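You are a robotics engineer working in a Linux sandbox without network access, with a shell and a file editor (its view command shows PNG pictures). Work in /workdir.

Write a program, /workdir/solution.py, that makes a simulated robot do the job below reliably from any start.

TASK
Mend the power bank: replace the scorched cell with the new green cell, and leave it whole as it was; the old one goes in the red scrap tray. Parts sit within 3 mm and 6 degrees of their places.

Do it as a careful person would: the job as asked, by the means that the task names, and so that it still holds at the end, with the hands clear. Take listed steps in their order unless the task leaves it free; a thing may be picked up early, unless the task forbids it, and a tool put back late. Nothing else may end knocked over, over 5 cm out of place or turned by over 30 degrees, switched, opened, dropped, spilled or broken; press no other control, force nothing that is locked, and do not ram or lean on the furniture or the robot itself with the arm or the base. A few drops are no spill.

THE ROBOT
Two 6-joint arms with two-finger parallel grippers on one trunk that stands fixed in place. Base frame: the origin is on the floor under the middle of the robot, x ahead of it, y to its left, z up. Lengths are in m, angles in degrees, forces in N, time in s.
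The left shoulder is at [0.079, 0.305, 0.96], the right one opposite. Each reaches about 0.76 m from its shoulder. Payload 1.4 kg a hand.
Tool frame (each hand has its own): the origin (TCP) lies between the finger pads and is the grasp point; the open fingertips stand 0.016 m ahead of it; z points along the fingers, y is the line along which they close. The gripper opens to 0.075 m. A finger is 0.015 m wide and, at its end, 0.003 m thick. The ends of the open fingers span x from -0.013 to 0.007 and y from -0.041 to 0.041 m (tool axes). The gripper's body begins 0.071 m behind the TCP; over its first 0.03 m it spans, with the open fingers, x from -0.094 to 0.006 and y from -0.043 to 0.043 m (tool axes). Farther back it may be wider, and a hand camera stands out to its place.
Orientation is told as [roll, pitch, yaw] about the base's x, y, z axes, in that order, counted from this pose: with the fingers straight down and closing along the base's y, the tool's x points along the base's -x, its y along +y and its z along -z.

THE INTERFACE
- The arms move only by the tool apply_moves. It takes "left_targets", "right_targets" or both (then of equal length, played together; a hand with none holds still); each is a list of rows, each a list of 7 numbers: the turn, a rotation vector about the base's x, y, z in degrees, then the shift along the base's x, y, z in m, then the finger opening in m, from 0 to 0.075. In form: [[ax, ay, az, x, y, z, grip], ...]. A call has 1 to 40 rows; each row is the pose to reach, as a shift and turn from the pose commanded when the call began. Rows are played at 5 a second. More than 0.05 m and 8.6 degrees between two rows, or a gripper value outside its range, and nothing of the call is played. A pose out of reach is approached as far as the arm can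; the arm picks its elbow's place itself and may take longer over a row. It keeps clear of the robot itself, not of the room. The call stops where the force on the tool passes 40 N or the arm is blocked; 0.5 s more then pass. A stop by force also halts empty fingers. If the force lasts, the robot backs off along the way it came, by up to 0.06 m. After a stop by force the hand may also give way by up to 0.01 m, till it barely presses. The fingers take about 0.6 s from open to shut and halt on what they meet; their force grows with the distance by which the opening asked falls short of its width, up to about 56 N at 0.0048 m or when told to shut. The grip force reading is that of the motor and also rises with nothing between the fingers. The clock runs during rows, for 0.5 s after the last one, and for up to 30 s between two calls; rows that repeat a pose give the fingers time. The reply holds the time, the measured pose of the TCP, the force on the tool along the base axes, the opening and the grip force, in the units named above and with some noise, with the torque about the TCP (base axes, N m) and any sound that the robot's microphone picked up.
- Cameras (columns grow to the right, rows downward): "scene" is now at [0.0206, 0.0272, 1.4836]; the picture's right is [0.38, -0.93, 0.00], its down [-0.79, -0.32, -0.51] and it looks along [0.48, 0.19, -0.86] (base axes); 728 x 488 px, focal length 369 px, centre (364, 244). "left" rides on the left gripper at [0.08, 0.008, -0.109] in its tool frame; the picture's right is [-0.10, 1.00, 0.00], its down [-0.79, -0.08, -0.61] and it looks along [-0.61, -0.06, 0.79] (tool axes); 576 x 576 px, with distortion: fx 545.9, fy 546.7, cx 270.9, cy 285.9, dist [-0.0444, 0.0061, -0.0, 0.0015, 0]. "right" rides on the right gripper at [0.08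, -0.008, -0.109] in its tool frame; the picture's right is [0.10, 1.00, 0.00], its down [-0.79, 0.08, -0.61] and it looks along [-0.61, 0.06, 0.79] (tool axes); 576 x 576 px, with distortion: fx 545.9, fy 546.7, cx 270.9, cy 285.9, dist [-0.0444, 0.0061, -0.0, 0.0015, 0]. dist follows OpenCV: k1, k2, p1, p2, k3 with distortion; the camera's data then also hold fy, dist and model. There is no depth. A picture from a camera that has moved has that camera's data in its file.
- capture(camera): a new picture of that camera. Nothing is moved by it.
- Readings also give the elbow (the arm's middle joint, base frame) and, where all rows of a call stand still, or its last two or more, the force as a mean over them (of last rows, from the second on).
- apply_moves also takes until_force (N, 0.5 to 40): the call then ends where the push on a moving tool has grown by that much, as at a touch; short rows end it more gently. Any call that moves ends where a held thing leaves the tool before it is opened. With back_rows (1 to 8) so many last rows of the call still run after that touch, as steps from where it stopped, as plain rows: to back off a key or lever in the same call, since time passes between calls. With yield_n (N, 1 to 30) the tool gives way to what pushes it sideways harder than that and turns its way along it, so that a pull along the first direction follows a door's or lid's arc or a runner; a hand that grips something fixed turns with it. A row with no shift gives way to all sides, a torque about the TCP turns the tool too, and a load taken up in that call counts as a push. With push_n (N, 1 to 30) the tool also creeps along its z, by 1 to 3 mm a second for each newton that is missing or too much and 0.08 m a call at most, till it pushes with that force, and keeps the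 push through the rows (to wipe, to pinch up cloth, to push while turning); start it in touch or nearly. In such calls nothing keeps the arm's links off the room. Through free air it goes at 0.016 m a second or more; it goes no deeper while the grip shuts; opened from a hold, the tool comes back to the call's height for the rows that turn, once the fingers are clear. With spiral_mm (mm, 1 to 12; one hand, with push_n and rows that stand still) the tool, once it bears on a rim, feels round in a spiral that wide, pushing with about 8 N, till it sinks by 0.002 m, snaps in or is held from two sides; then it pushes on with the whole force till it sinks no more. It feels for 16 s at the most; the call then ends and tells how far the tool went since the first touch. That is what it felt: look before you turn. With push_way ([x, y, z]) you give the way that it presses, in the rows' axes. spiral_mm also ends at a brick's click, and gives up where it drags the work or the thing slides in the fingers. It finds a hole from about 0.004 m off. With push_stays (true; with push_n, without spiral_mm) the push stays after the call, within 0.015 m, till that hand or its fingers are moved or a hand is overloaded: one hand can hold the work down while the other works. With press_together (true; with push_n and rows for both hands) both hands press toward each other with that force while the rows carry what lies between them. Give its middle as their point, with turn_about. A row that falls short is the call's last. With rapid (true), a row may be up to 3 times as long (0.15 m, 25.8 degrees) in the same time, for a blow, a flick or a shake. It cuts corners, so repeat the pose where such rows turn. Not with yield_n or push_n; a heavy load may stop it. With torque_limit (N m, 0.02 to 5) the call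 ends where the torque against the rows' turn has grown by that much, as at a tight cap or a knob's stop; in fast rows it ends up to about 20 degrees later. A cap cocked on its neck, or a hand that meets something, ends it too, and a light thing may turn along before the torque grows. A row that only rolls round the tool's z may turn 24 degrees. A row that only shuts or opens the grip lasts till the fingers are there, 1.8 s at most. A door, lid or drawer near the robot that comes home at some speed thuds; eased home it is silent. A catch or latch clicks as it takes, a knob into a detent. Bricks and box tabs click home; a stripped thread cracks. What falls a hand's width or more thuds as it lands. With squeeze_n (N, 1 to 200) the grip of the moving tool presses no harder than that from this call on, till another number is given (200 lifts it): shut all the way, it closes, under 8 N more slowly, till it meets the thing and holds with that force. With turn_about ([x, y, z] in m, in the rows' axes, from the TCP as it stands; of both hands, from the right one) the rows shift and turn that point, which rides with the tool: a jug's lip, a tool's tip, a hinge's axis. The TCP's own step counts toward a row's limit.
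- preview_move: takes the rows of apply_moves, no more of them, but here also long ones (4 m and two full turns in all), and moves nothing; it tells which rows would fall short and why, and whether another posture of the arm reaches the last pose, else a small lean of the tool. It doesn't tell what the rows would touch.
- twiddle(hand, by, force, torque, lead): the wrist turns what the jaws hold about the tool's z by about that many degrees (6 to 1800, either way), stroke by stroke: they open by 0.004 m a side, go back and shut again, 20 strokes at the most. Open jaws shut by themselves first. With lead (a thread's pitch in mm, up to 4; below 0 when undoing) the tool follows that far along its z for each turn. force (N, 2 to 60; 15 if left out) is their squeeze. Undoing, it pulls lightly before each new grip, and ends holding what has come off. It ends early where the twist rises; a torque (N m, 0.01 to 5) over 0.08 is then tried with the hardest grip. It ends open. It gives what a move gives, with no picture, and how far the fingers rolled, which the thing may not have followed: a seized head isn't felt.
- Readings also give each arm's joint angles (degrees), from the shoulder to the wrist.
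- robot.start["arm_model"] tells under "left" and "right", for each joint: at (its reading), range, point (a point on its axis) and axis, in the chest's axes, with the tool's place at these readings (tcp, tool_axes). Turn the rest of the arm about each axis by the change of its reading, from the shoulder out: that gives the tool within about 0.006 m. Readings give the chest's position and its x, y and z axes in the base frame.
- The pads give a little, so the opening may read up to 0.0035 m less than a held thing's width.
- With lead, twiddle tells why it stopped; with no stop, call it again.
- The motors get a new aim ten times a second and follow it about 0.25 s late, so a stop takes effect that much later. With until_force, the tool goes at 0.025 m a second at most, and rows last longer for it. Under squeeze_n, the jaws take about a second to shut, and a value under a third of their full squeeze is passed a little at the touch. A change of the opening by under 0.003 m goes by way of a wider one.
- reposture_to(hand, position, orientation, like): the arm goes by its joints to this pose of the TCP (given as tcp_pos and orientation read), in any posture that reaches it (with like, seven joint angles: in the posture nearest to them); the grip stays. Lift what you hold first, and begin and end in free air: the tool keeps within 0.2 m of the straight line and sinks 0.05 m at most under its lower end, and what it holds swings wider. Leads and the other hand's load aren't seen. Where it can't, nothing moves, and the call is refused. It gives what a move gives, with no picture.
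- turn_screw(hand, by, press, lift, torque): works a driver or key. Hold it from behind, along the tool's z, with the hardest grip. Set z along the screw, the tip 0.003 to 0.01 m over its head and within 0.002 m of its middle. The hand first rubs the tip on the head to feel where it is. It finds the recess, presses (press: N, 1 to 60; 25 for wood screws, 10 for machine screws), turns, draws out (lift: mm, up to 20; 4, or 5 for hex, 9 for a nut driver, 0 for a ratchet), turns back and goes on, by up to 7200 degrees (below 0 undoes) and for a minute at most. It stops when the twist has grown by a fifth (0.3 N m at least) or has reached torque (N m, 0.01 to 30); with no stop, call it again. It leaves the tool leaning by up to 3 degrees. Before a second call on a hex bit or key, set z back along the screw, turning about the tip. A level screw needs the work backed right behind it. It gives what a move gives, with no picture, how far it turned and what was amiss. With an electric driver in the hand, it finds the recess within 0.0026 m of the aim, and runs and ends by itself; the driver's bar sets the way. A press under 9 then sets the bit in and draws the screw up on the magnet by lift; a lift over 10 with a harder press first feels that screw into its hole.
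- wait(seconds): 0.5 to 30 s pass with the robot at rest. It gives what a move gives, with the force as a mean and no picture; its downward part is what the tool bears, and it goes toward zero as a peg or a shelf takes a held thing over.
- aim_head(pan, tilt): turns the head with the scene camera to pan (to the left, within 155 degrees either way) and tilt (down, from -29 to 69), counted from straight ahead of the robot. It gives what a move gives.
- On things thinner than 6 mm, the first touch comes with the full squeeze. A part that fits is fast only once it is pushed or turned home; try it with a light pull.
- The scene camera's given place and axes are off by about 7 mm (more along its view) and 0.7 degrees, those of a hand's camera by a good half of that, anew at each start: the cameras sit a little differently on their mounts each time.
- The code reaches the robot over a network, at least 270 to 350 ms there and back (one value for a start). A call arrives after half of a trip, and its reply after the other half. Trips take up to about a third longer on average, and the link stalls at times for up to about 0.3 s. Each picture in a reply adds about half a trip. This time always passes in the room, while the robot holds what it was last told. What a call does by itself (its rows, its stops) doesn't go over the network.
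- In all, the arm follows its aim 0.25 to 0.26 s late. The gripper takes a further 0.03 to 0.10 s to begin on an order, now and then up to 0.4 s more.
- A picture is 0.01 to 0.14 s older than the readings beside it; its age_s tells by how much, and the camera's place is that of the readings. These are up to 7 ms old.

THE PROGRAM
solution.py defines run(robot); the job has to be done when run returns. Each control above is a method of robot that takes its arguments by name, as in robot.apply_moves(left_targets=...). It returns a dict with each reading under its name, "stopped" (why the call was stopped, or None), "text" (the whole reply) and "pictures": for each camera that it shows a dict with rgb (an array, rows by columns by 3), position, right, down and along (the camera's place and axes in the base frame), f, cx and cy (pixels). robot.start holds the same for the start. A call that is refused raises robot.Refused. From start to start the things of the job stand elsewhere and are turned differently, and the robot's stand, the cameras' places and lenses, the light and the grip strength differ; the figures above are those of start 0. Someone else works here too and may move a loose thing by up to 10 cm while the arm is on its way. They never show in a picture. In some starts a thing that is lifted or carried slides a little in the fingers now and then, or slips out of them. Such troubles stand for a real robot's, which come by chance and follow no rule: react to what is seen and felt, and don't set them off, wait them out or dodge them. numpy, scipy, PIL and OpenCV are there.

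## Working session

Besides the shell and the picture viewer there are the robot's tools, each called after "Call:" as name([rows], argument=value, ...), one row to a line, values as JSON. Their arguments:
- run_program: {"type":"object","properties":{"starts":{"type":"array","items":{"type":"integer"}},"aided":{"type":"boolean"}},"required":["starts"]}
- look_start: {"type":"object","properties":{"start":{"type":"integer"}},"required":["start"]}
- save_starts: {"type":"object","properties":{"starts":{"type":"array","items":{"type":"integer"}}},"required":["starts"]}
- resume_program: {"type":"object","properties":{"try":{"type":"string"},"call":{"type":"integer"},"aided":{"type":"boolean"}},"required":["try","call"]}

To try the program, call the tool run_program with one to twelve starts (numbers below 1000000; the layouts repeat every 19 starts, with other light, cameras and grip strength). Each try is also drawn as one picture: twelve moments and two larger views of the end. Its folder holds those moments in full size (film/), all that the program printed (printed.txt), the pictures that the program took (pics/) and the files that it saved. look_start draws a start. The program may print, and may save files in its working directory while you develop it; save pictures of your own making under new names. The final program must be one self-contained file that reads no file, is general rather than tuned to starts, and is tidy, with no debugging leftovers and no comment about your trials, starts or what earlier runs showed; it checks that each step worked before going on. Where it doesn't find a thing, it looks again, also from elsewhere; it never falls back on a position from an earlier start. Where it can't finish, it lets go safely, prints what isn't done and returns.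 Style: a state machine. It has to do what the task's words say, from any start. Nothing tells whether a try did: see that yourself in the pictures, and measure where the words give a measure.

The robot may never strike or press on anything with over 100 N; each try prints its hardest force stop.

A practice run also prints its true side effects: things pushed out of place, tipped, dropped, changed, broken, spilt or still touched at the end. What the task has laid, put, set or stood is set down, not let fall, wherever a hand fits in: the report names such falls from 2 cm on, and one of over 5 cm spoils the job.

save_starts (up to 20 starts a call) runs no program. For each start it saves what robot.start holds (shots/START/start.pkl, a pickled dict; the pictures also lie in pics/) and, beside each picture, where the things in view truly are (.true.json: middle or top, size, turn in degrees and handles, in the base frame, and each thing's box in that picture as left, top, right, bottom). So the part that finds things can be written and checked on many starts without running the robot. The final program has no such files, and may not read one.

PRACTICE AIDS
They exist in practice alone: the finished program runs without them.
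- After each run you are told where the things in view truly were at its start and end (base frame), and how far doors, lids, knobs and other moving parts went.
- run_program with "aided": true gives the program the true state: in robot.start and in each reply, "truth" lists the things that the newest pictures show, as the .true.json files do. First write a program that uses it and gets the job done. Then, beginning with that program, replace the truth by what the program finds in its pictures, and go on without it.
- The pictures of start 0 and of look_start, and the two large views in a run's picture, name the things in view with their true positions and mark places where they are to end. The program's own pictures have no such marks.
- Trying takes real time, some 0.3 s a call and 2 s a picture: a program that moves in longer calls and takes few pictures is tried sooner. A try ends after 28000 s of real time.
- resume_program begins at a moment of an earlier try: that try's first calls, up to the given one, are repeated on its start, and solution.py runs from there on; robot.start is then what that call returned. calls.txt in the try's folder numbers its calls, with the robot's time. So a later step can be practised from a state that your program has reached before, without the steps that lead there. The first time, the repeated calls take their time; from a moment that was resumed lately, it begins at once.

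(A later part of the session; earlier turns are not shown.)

View /workdir/v/m.png

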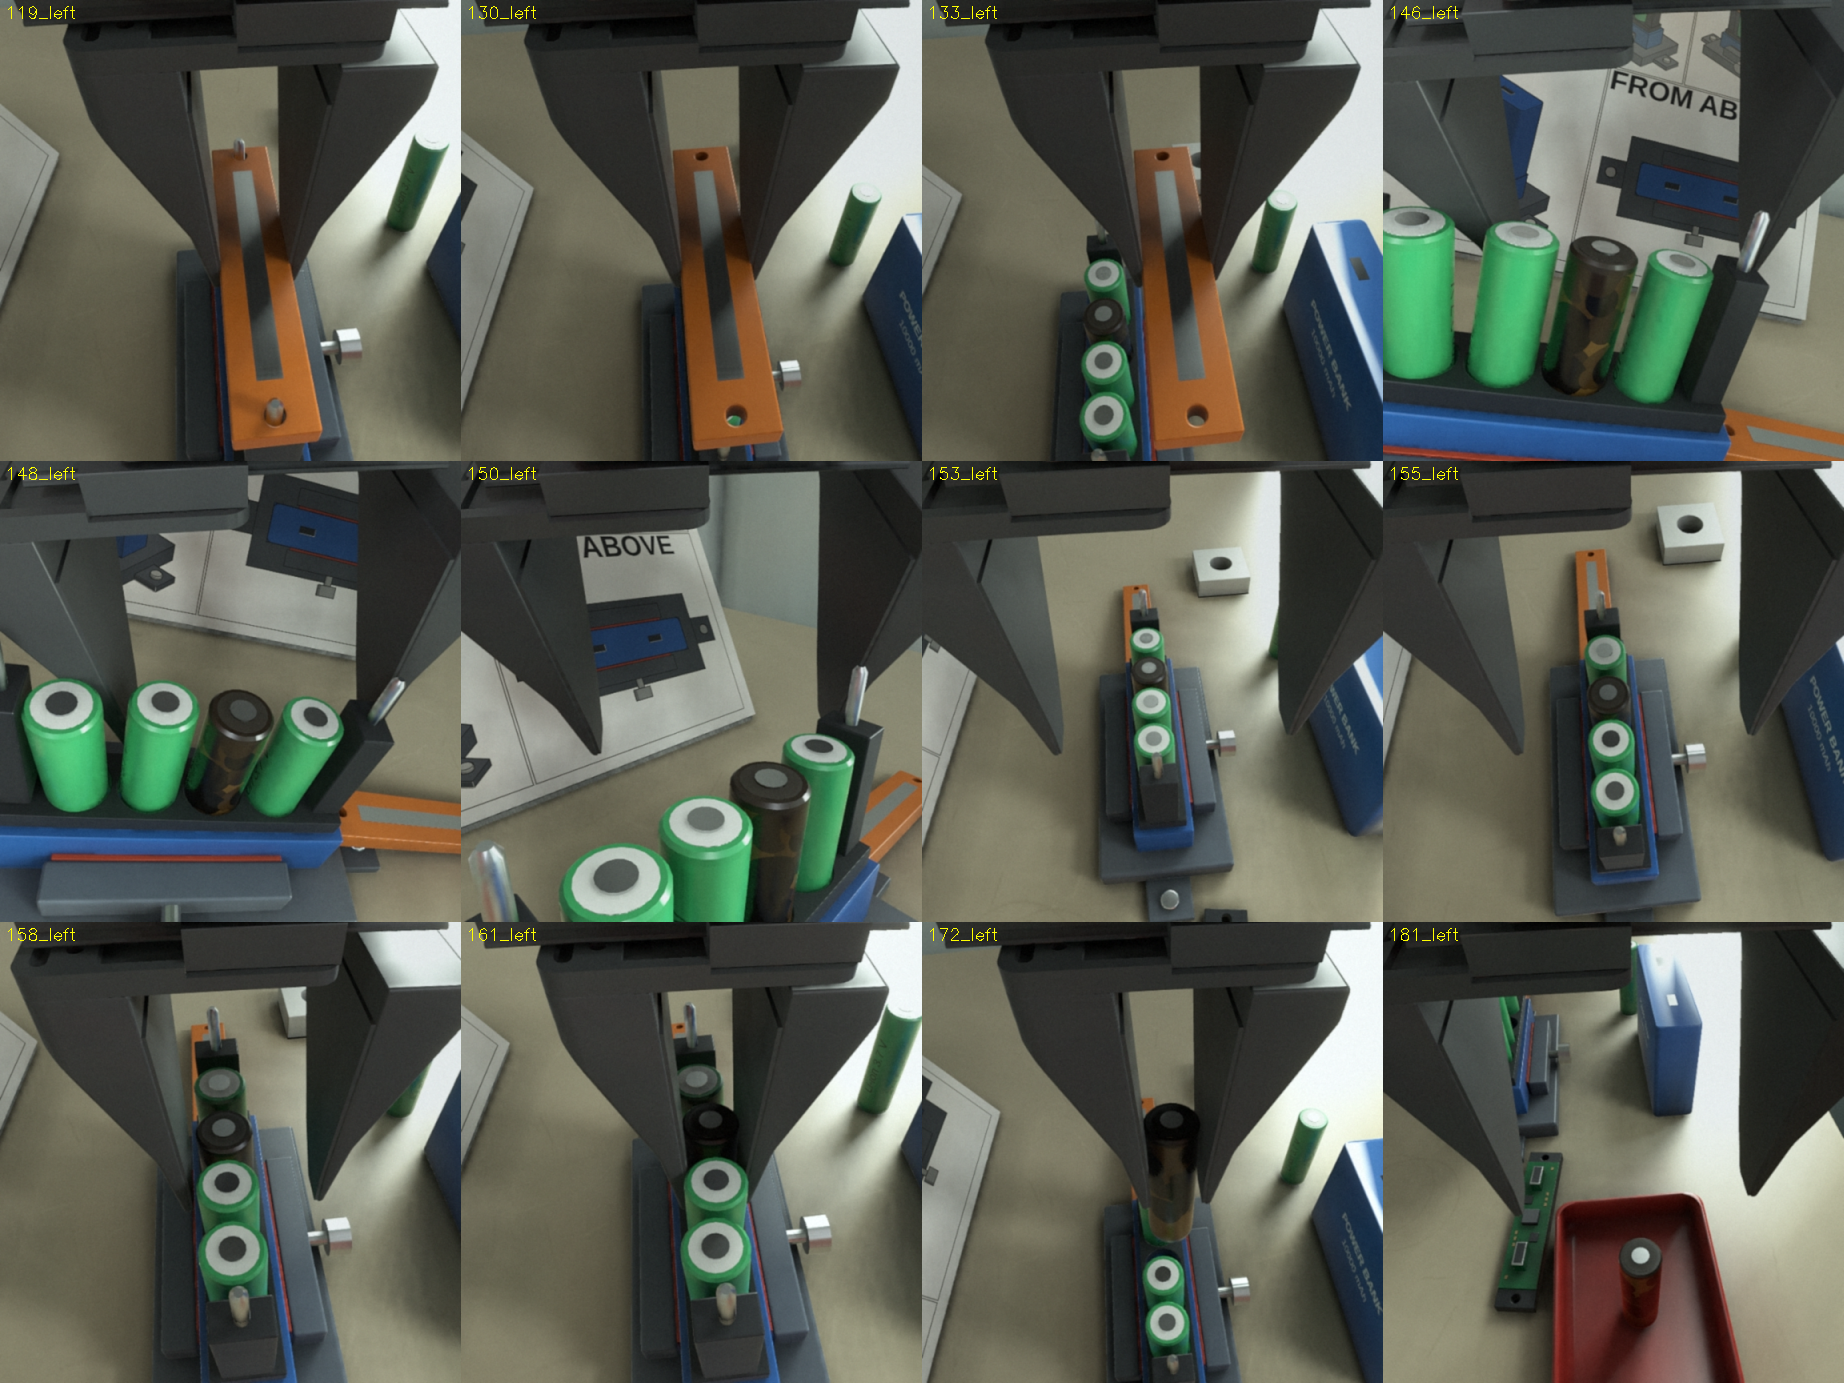

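View /workdir/v/m2.png

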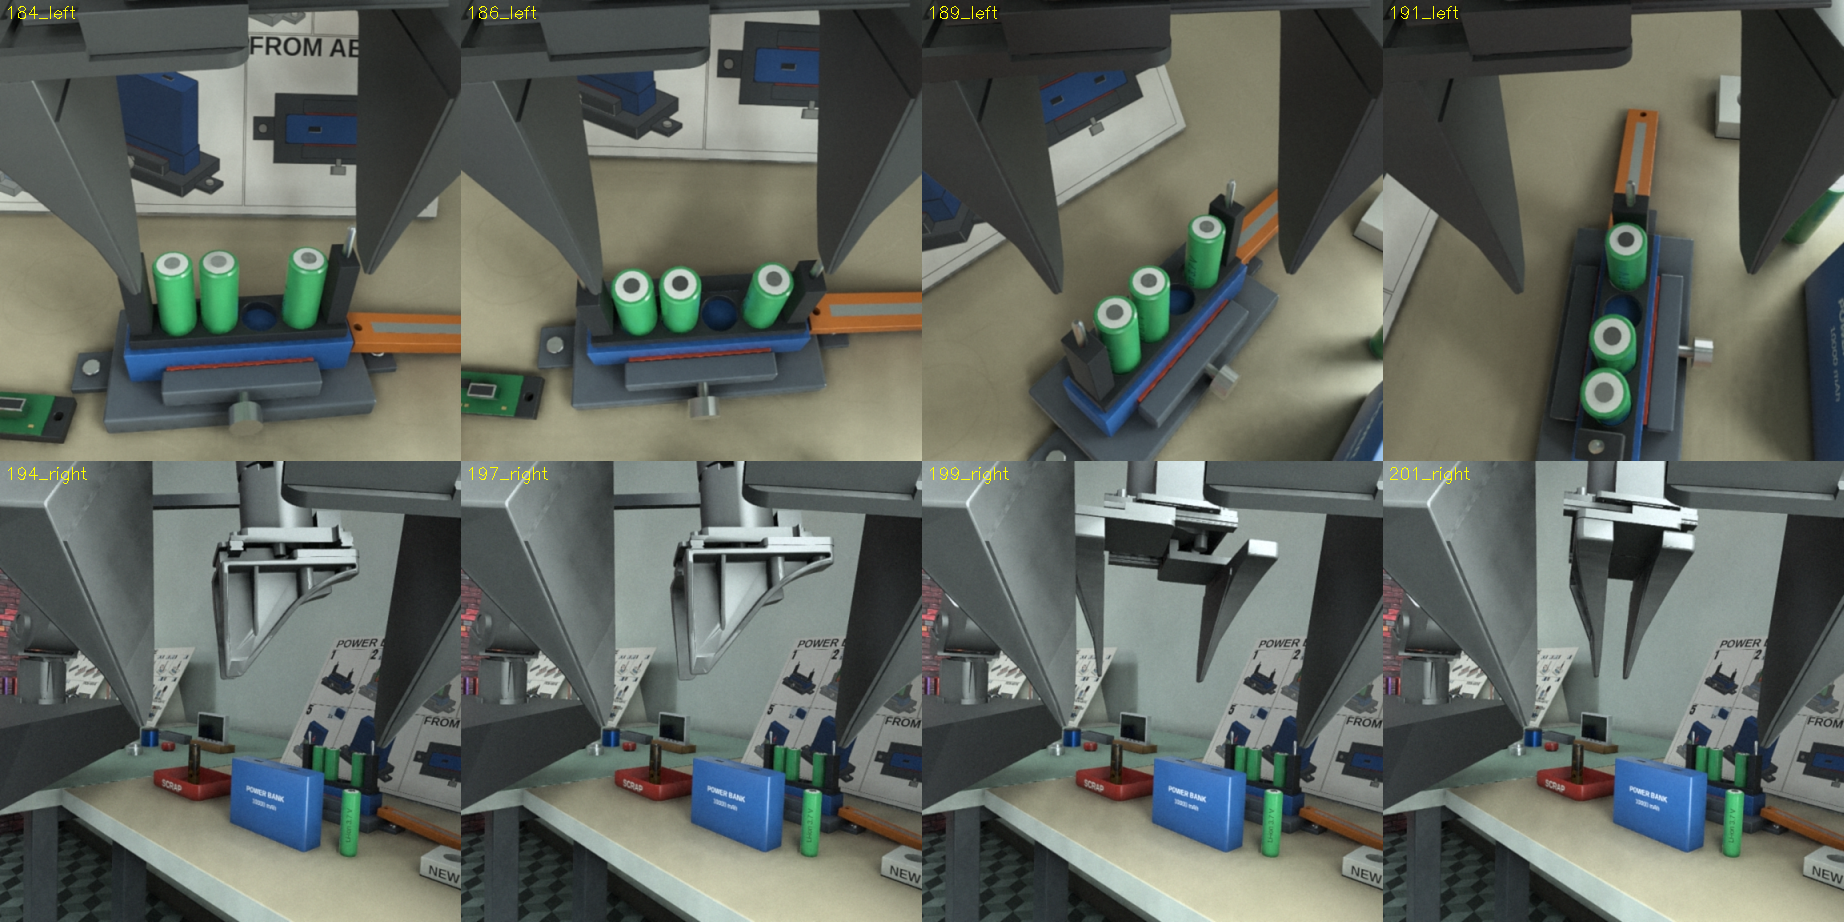

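```bash
cd /workdir && python3 -c "
import cv2,numpy as np
def c(f,x0,y0,x1,y1,s):
    im=cv2.imread(f)[::-1,::-1]; return cv2.resize(im[y0:y1,x0:x1],None,fx=s,fy=s,interpolation=cv2.INTER_CUBIC)
a=c('runs/005_start0/pics/184_left.png',80,260,520,560,2)
b=c('runs/005_start0/pics/148_left.png',136,230,576,530,2)
d=c('runs/003_start0/pics/008_left.png',60,240,500,540,2)
e=c('runs/003_start0/pics/052_left.png',60,276,500,576,2)
im=np.vstack([np.hstack([a,b]),np.hstack([d,e])])
cv2.imwrite('v/m.png',(255*(im/255.)**0.7).astype('uint8'))
"
```

```text
(no output)
```

View /workdir/v/m.png

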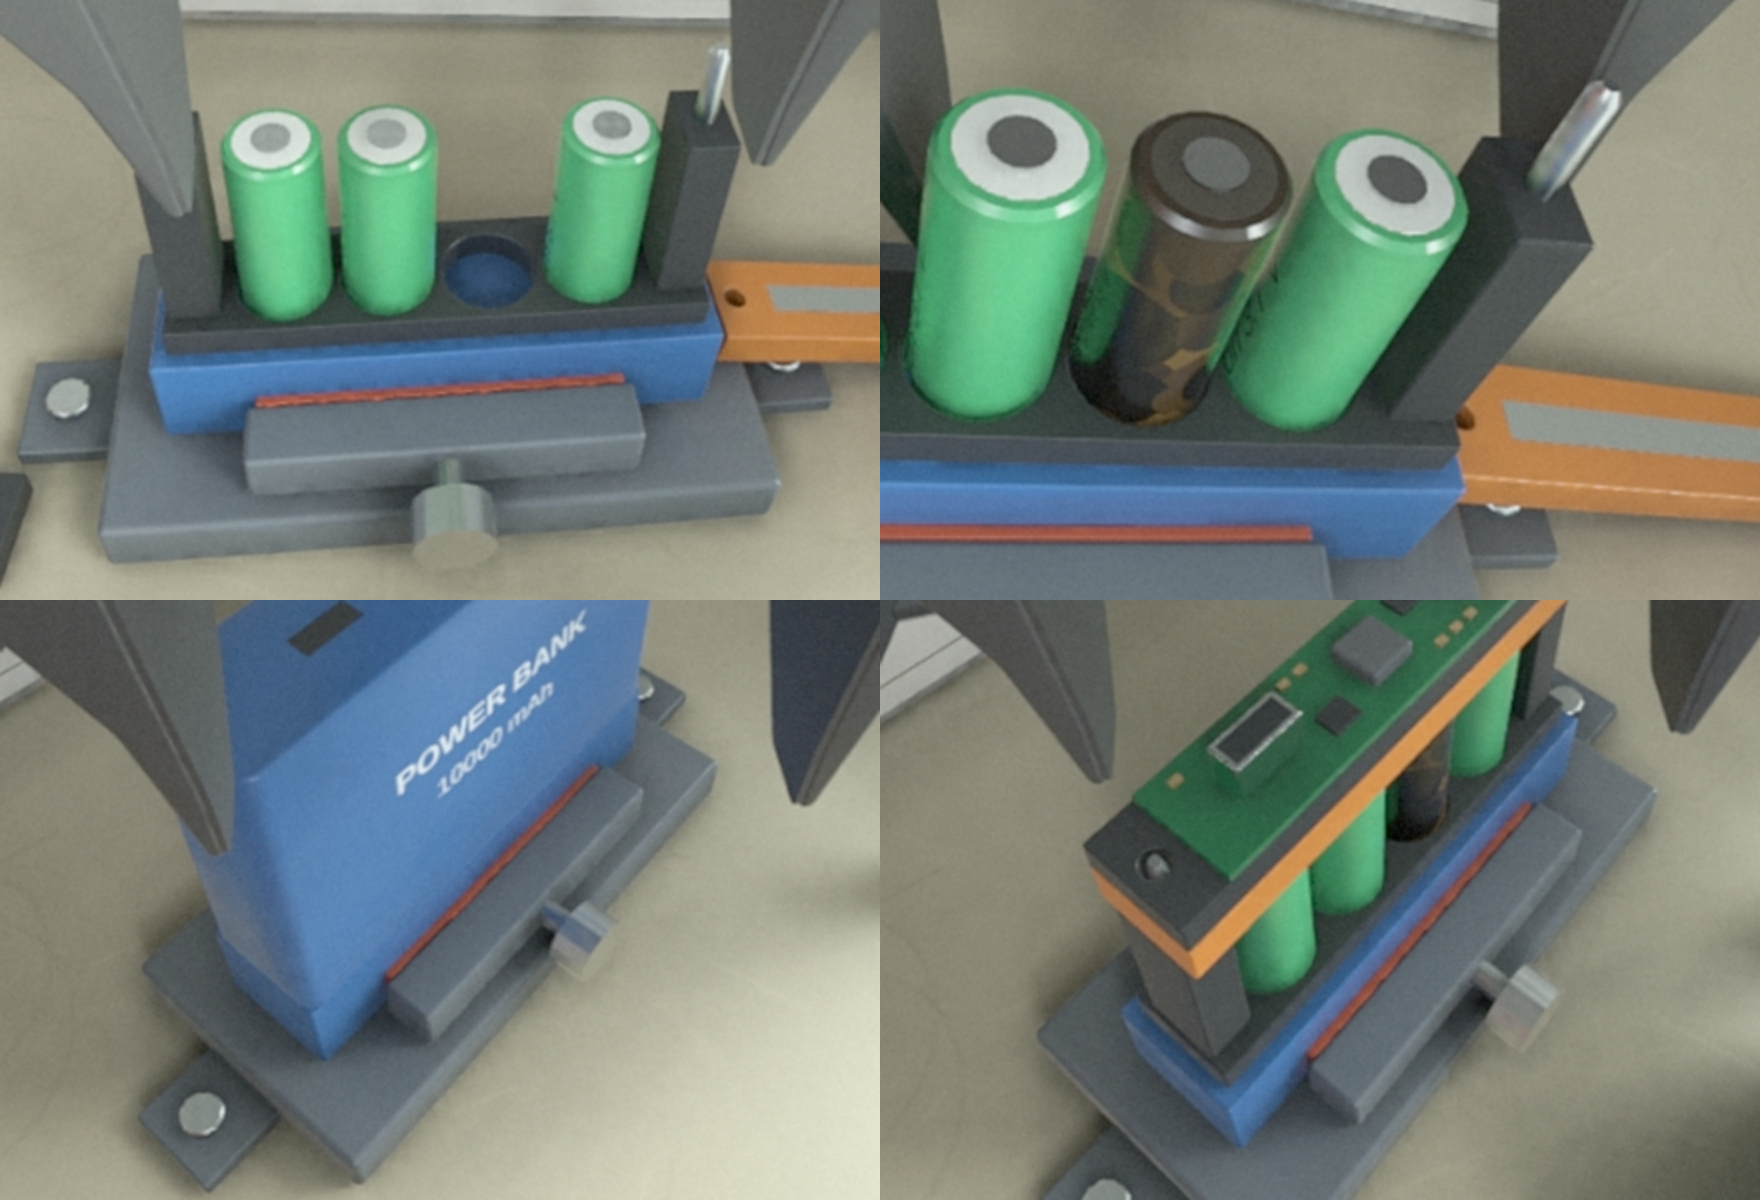

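```bash
cd /workdir && python3 -c "
import cv2,numpy as np
def c(f,s=1.6):
    im=cv2.imread(f); im=(255*(im/255.)**0.55).astype('uint8'); im=cv2.resize(im[150:],None,fx=s,fy=s,interpolation=cv2.INTER_CUBIC)
    for x in range(0,576,50):
        cv2.putText(im,str(x),(int(x*s),12),0,0.4,(0,0,255))
        for y in range(150,576,50): cv2.circle(im,(int((x+.5)*s),int((y-150+.5)*s)),1,(0,0,255),-1)
    for y in range(200,576,50): cv2.putText(im,str(y),(0,int((y-150)*s)),0,0.4,(0,0,255))
    return im
a=c('runs/004_start0/pics/066_left.png')
b=c('runs/003_start0/pics/012_left.png')
d=c('runs/005_start0/pics/194_right.png')
e=c('shots/0/pics/000_right.png')
im=np.vstack([np.hstack([a,b]),np.hstack([d,e])])
cv2.imwrite('v/m.png',im)
a=cv2.imread('runs/005_start0/pics/194_right.png')[::-1,::-1][40:300,220:480]
b=cv2.imread('runs/005_start0/pics/199_right.png')[::-1,::-1][20:280,190:450]
cv2.imwrite('v/m2.png',cv2.resize(np.hstack([a,b]),None,fx=3,fy=3,interpolation=cv2.INTER_CUBIC))
"
```

```text
(no output)
```

View /workdir/v/m.png

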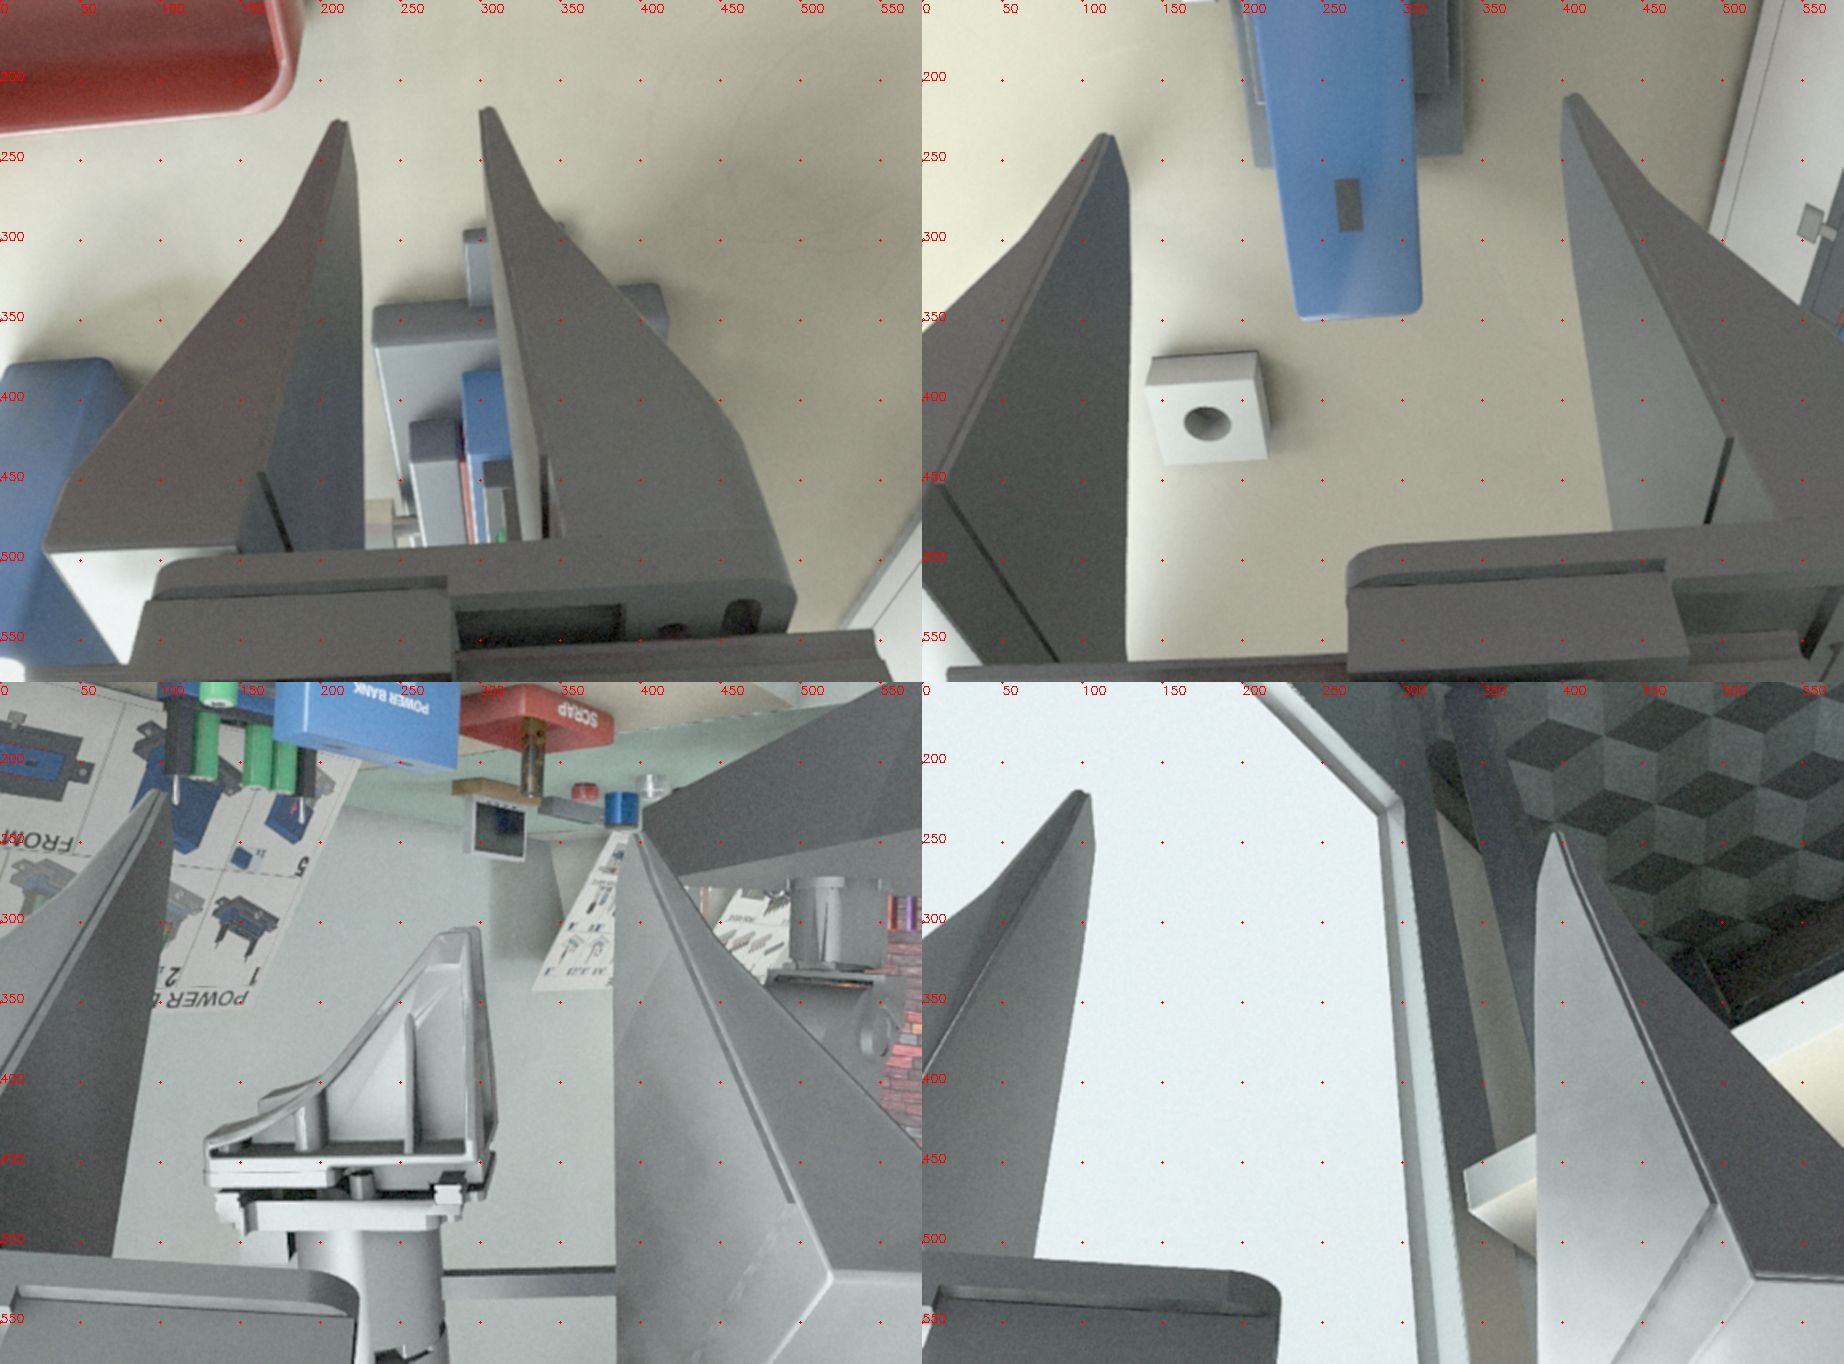

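View /workdir/v/m2.png

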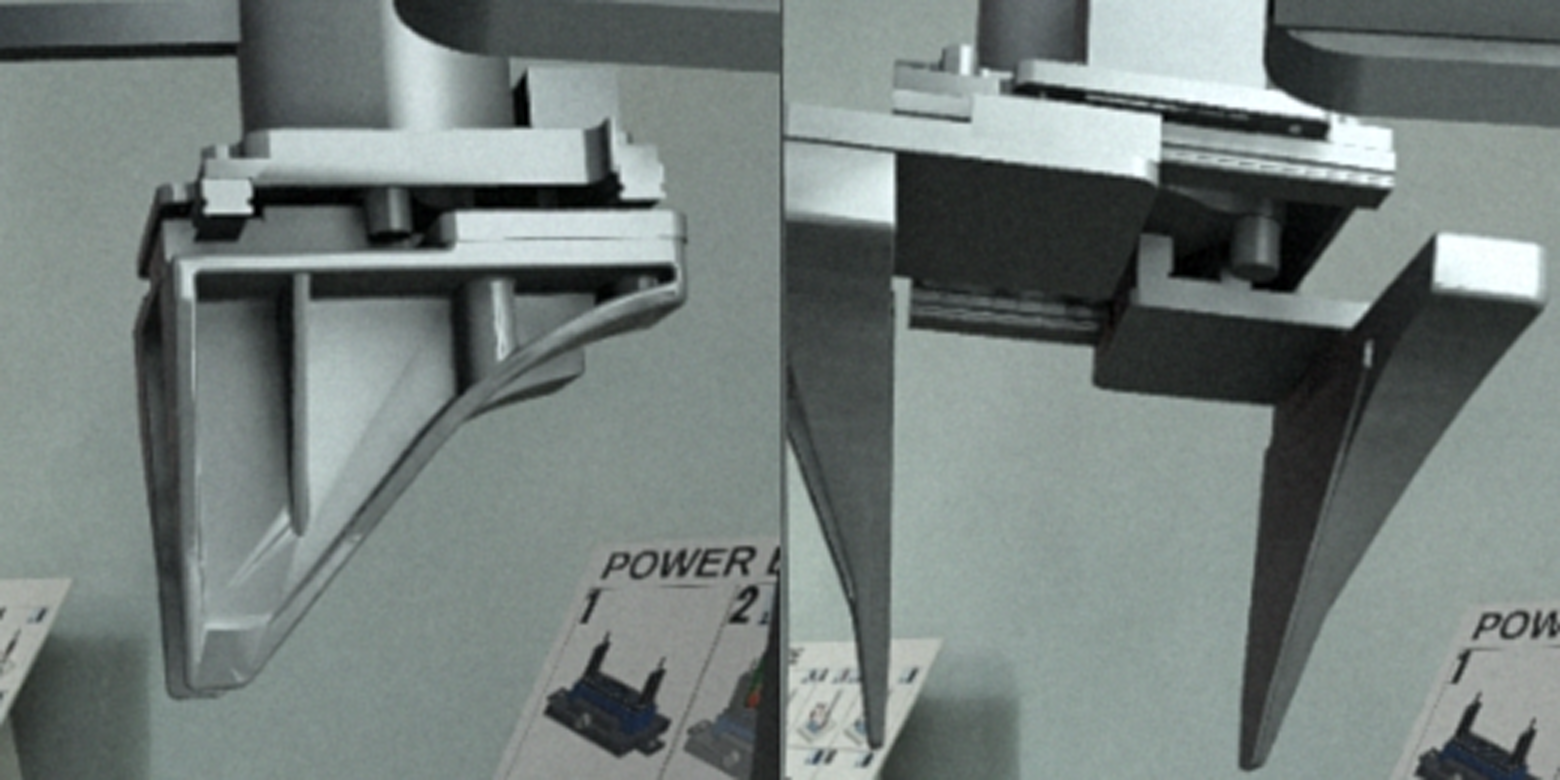

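```bash
cd /workdir && cat > tri.py <<'EOF'
import numpy as np, cv2, json, pickle
from scipy.spatial.transform import Rotation as Rot
np.set_printoptions(precision=1,suppress=True,linewidth=200)
def cam(f):
    j=json.load(open(f)); R=np.array([j['right'],j['down'],j['along']]).T
    K=np.array([[j['f'],0,j['cx']],[0,j.get('fy',j['f']),j['cy']],[0,0,1]])
    return np.array(j['position']),R,K,np.array(j.get('dist',[0]*5),float)
def ray(c,uv):
    p=cv2.undistortPoints(np.array([[uv]],float),c[2],c[3])[0,0]; d=c[1]@np.r_[p,1]; return c[0],d/np.linalg.norm(d)
def tri(rs):
    A=sum(np.eye(3)-np.outer(d,d) for o,d in rs); b=sum((np.eye(3)-np.outer(d,d))@o for o,d in rs); return np.linalg.solve(A,b)
if __name__=='__main__':
    for s in (0,1,2,5):
      d=pickle.load(open(f'shots/{s}/start.pkl','rb'))
      for side in ('left','right'):
        c=cam(f'shots/{s}/pics/000_{side}.json')
        R=Rot.from_euler('xyz',d[side+'_orientation'],degrees=True).as_matrix()@np.diag([-1,1,-1.]); p=np.array(d[side+'_tcp_pos'])
        print(side,R.T@(c[0]-p)*1000,Rot.from_matrix(R.T@c[1]).as_rotvec(degrees=True),c[2][[0,1,0,1],[0,1,2,2]],c[3]*1000)
        if s==0 and side=='left': ct=(R.T@(c[0]-p),R.T@c[1],c[2],c[3])
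    for nm,sg,a,b in [('tip in',-1,(216,226),(119,234)),('tip out',-1,(208,225),(110,234)),('far',-1,(223,258),(129,266)),('kink',-1,(176,289),(66,297)),('pad',-1,(163,445),(11,453)),
        ('tip in',1,(300,218),(399,210)),('tip out',1,(308,216),(410,208)),('far',1,(302,252),(400,245)),('kink',1,(338,279),(455,267)),('pad',1,(338,434),(504,422)),('slide',1,(279,510),(463,499)),('sl2',1,(94,525),(267,517)),('sl3',1,(120,499),(289,491))]:
        r1=ray(ct,a); r2=ray(ct,b)
        print(nm,sg,1000*tri([(r1[0]-[0,sg*.0215/2,0],r1[1]),(r2[0]-[0,sg*.0749/2,0],r2[1])]))
    for nm,sg,a,x in [('out2',-1,(43,452),.006),('out3',-1,(28,494),.006),('in3',-1,(148,490),.006),('o',1,(450,402),.006),('o',1,(464,425),.006),('o',1,(497,523),.006)]:
        o,d=ray(ct,a); print(nm,1000*(o+d*(x-o[0])/d[0]-[0,sg*.0215/2,0]))
EOF
python3 tri.py
```

```text
left [  80.4    8.6 -108.2] [-28.5 -31.3  91.7] [545.9 546.7 270.9 285.9] [-44.4   6.1  -0.    1.5   0. ]
right [  80.6   -7.4 -109.7] [-30.6 -27.7  81.1] [545.9 546.7 270.9 285.9] [-44.4   6.1  -0.    1.5   0. ]
left [  79.9    6.7 -107.6] [-28.4 -31.2  91.8] [545.9 546.7 270.9 285.9] [-44.4   6.1  -0.    1.5   0. ]
right [  80.1   -9.  -109.4] [-30.6 -27.6  81.2] [545.9 546.7 270.9 285.9] [-44.4   6.1  -0.    1.5   0. ]
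left [  79.     7.8 -108.2] [-28.5 -31.4  91.7] [545.9 546.7 270.9 285.9] [-44.4   6.1  -0.    1.5   0. ]
right [  79.2   -7.5 -109.6] [-30.5 -27.7  81.1] [545.9 546.7 270.9 285.9] [-44.4   6.1  -0.    1.5   0. ]
left [  80.2    7.  -107.9] [-28.5 -31.4  91.8] [545.9 546.7 270.9 285.9] [-44.4   6.1  -0.    1.5   0. ]
right [  80.2   -8.4 -109.6] [-30.6 -27.8  81.1] [545.9 546.7 270.9 285.9] [-44.4   6.1  -0.    1.5   0. ]
tip in -1 [ 5.5 -2.5 17.2]
tip out -1 [ 6.8 -4.3 15.7]
far -1 [-4.3 -2.  16. ]
kink -1 [  4.5 -10.2  -7.8]
pad -1 [  6.1  -5.9 -52.8]
tip in 1 [ 3.8 -1.5 20.2]
tip out 1 [ 6.2  0.7 16.9]
far 1 [-4.5 -1.6 15.9]
kink 1 [ 4.   6.  -7.8]
pad 1 [  6.5   1.7 -52.8]
slide 1 [  6.   -8.1 -65.3]
sl2 1 [  3.9 -36.8 -65.2]
sl3 1 [  4.5 -33.4 -61.4]
out2 [  6.  -26.8 -52.8]
out3 [  6.  -26.7 -60.7]
in3 [  6.  -7. -61.]
o [  6.   21.2 -47.5]
o [  6.   22.2 -52.4]
o [  6.   22.2 -69.2]
```

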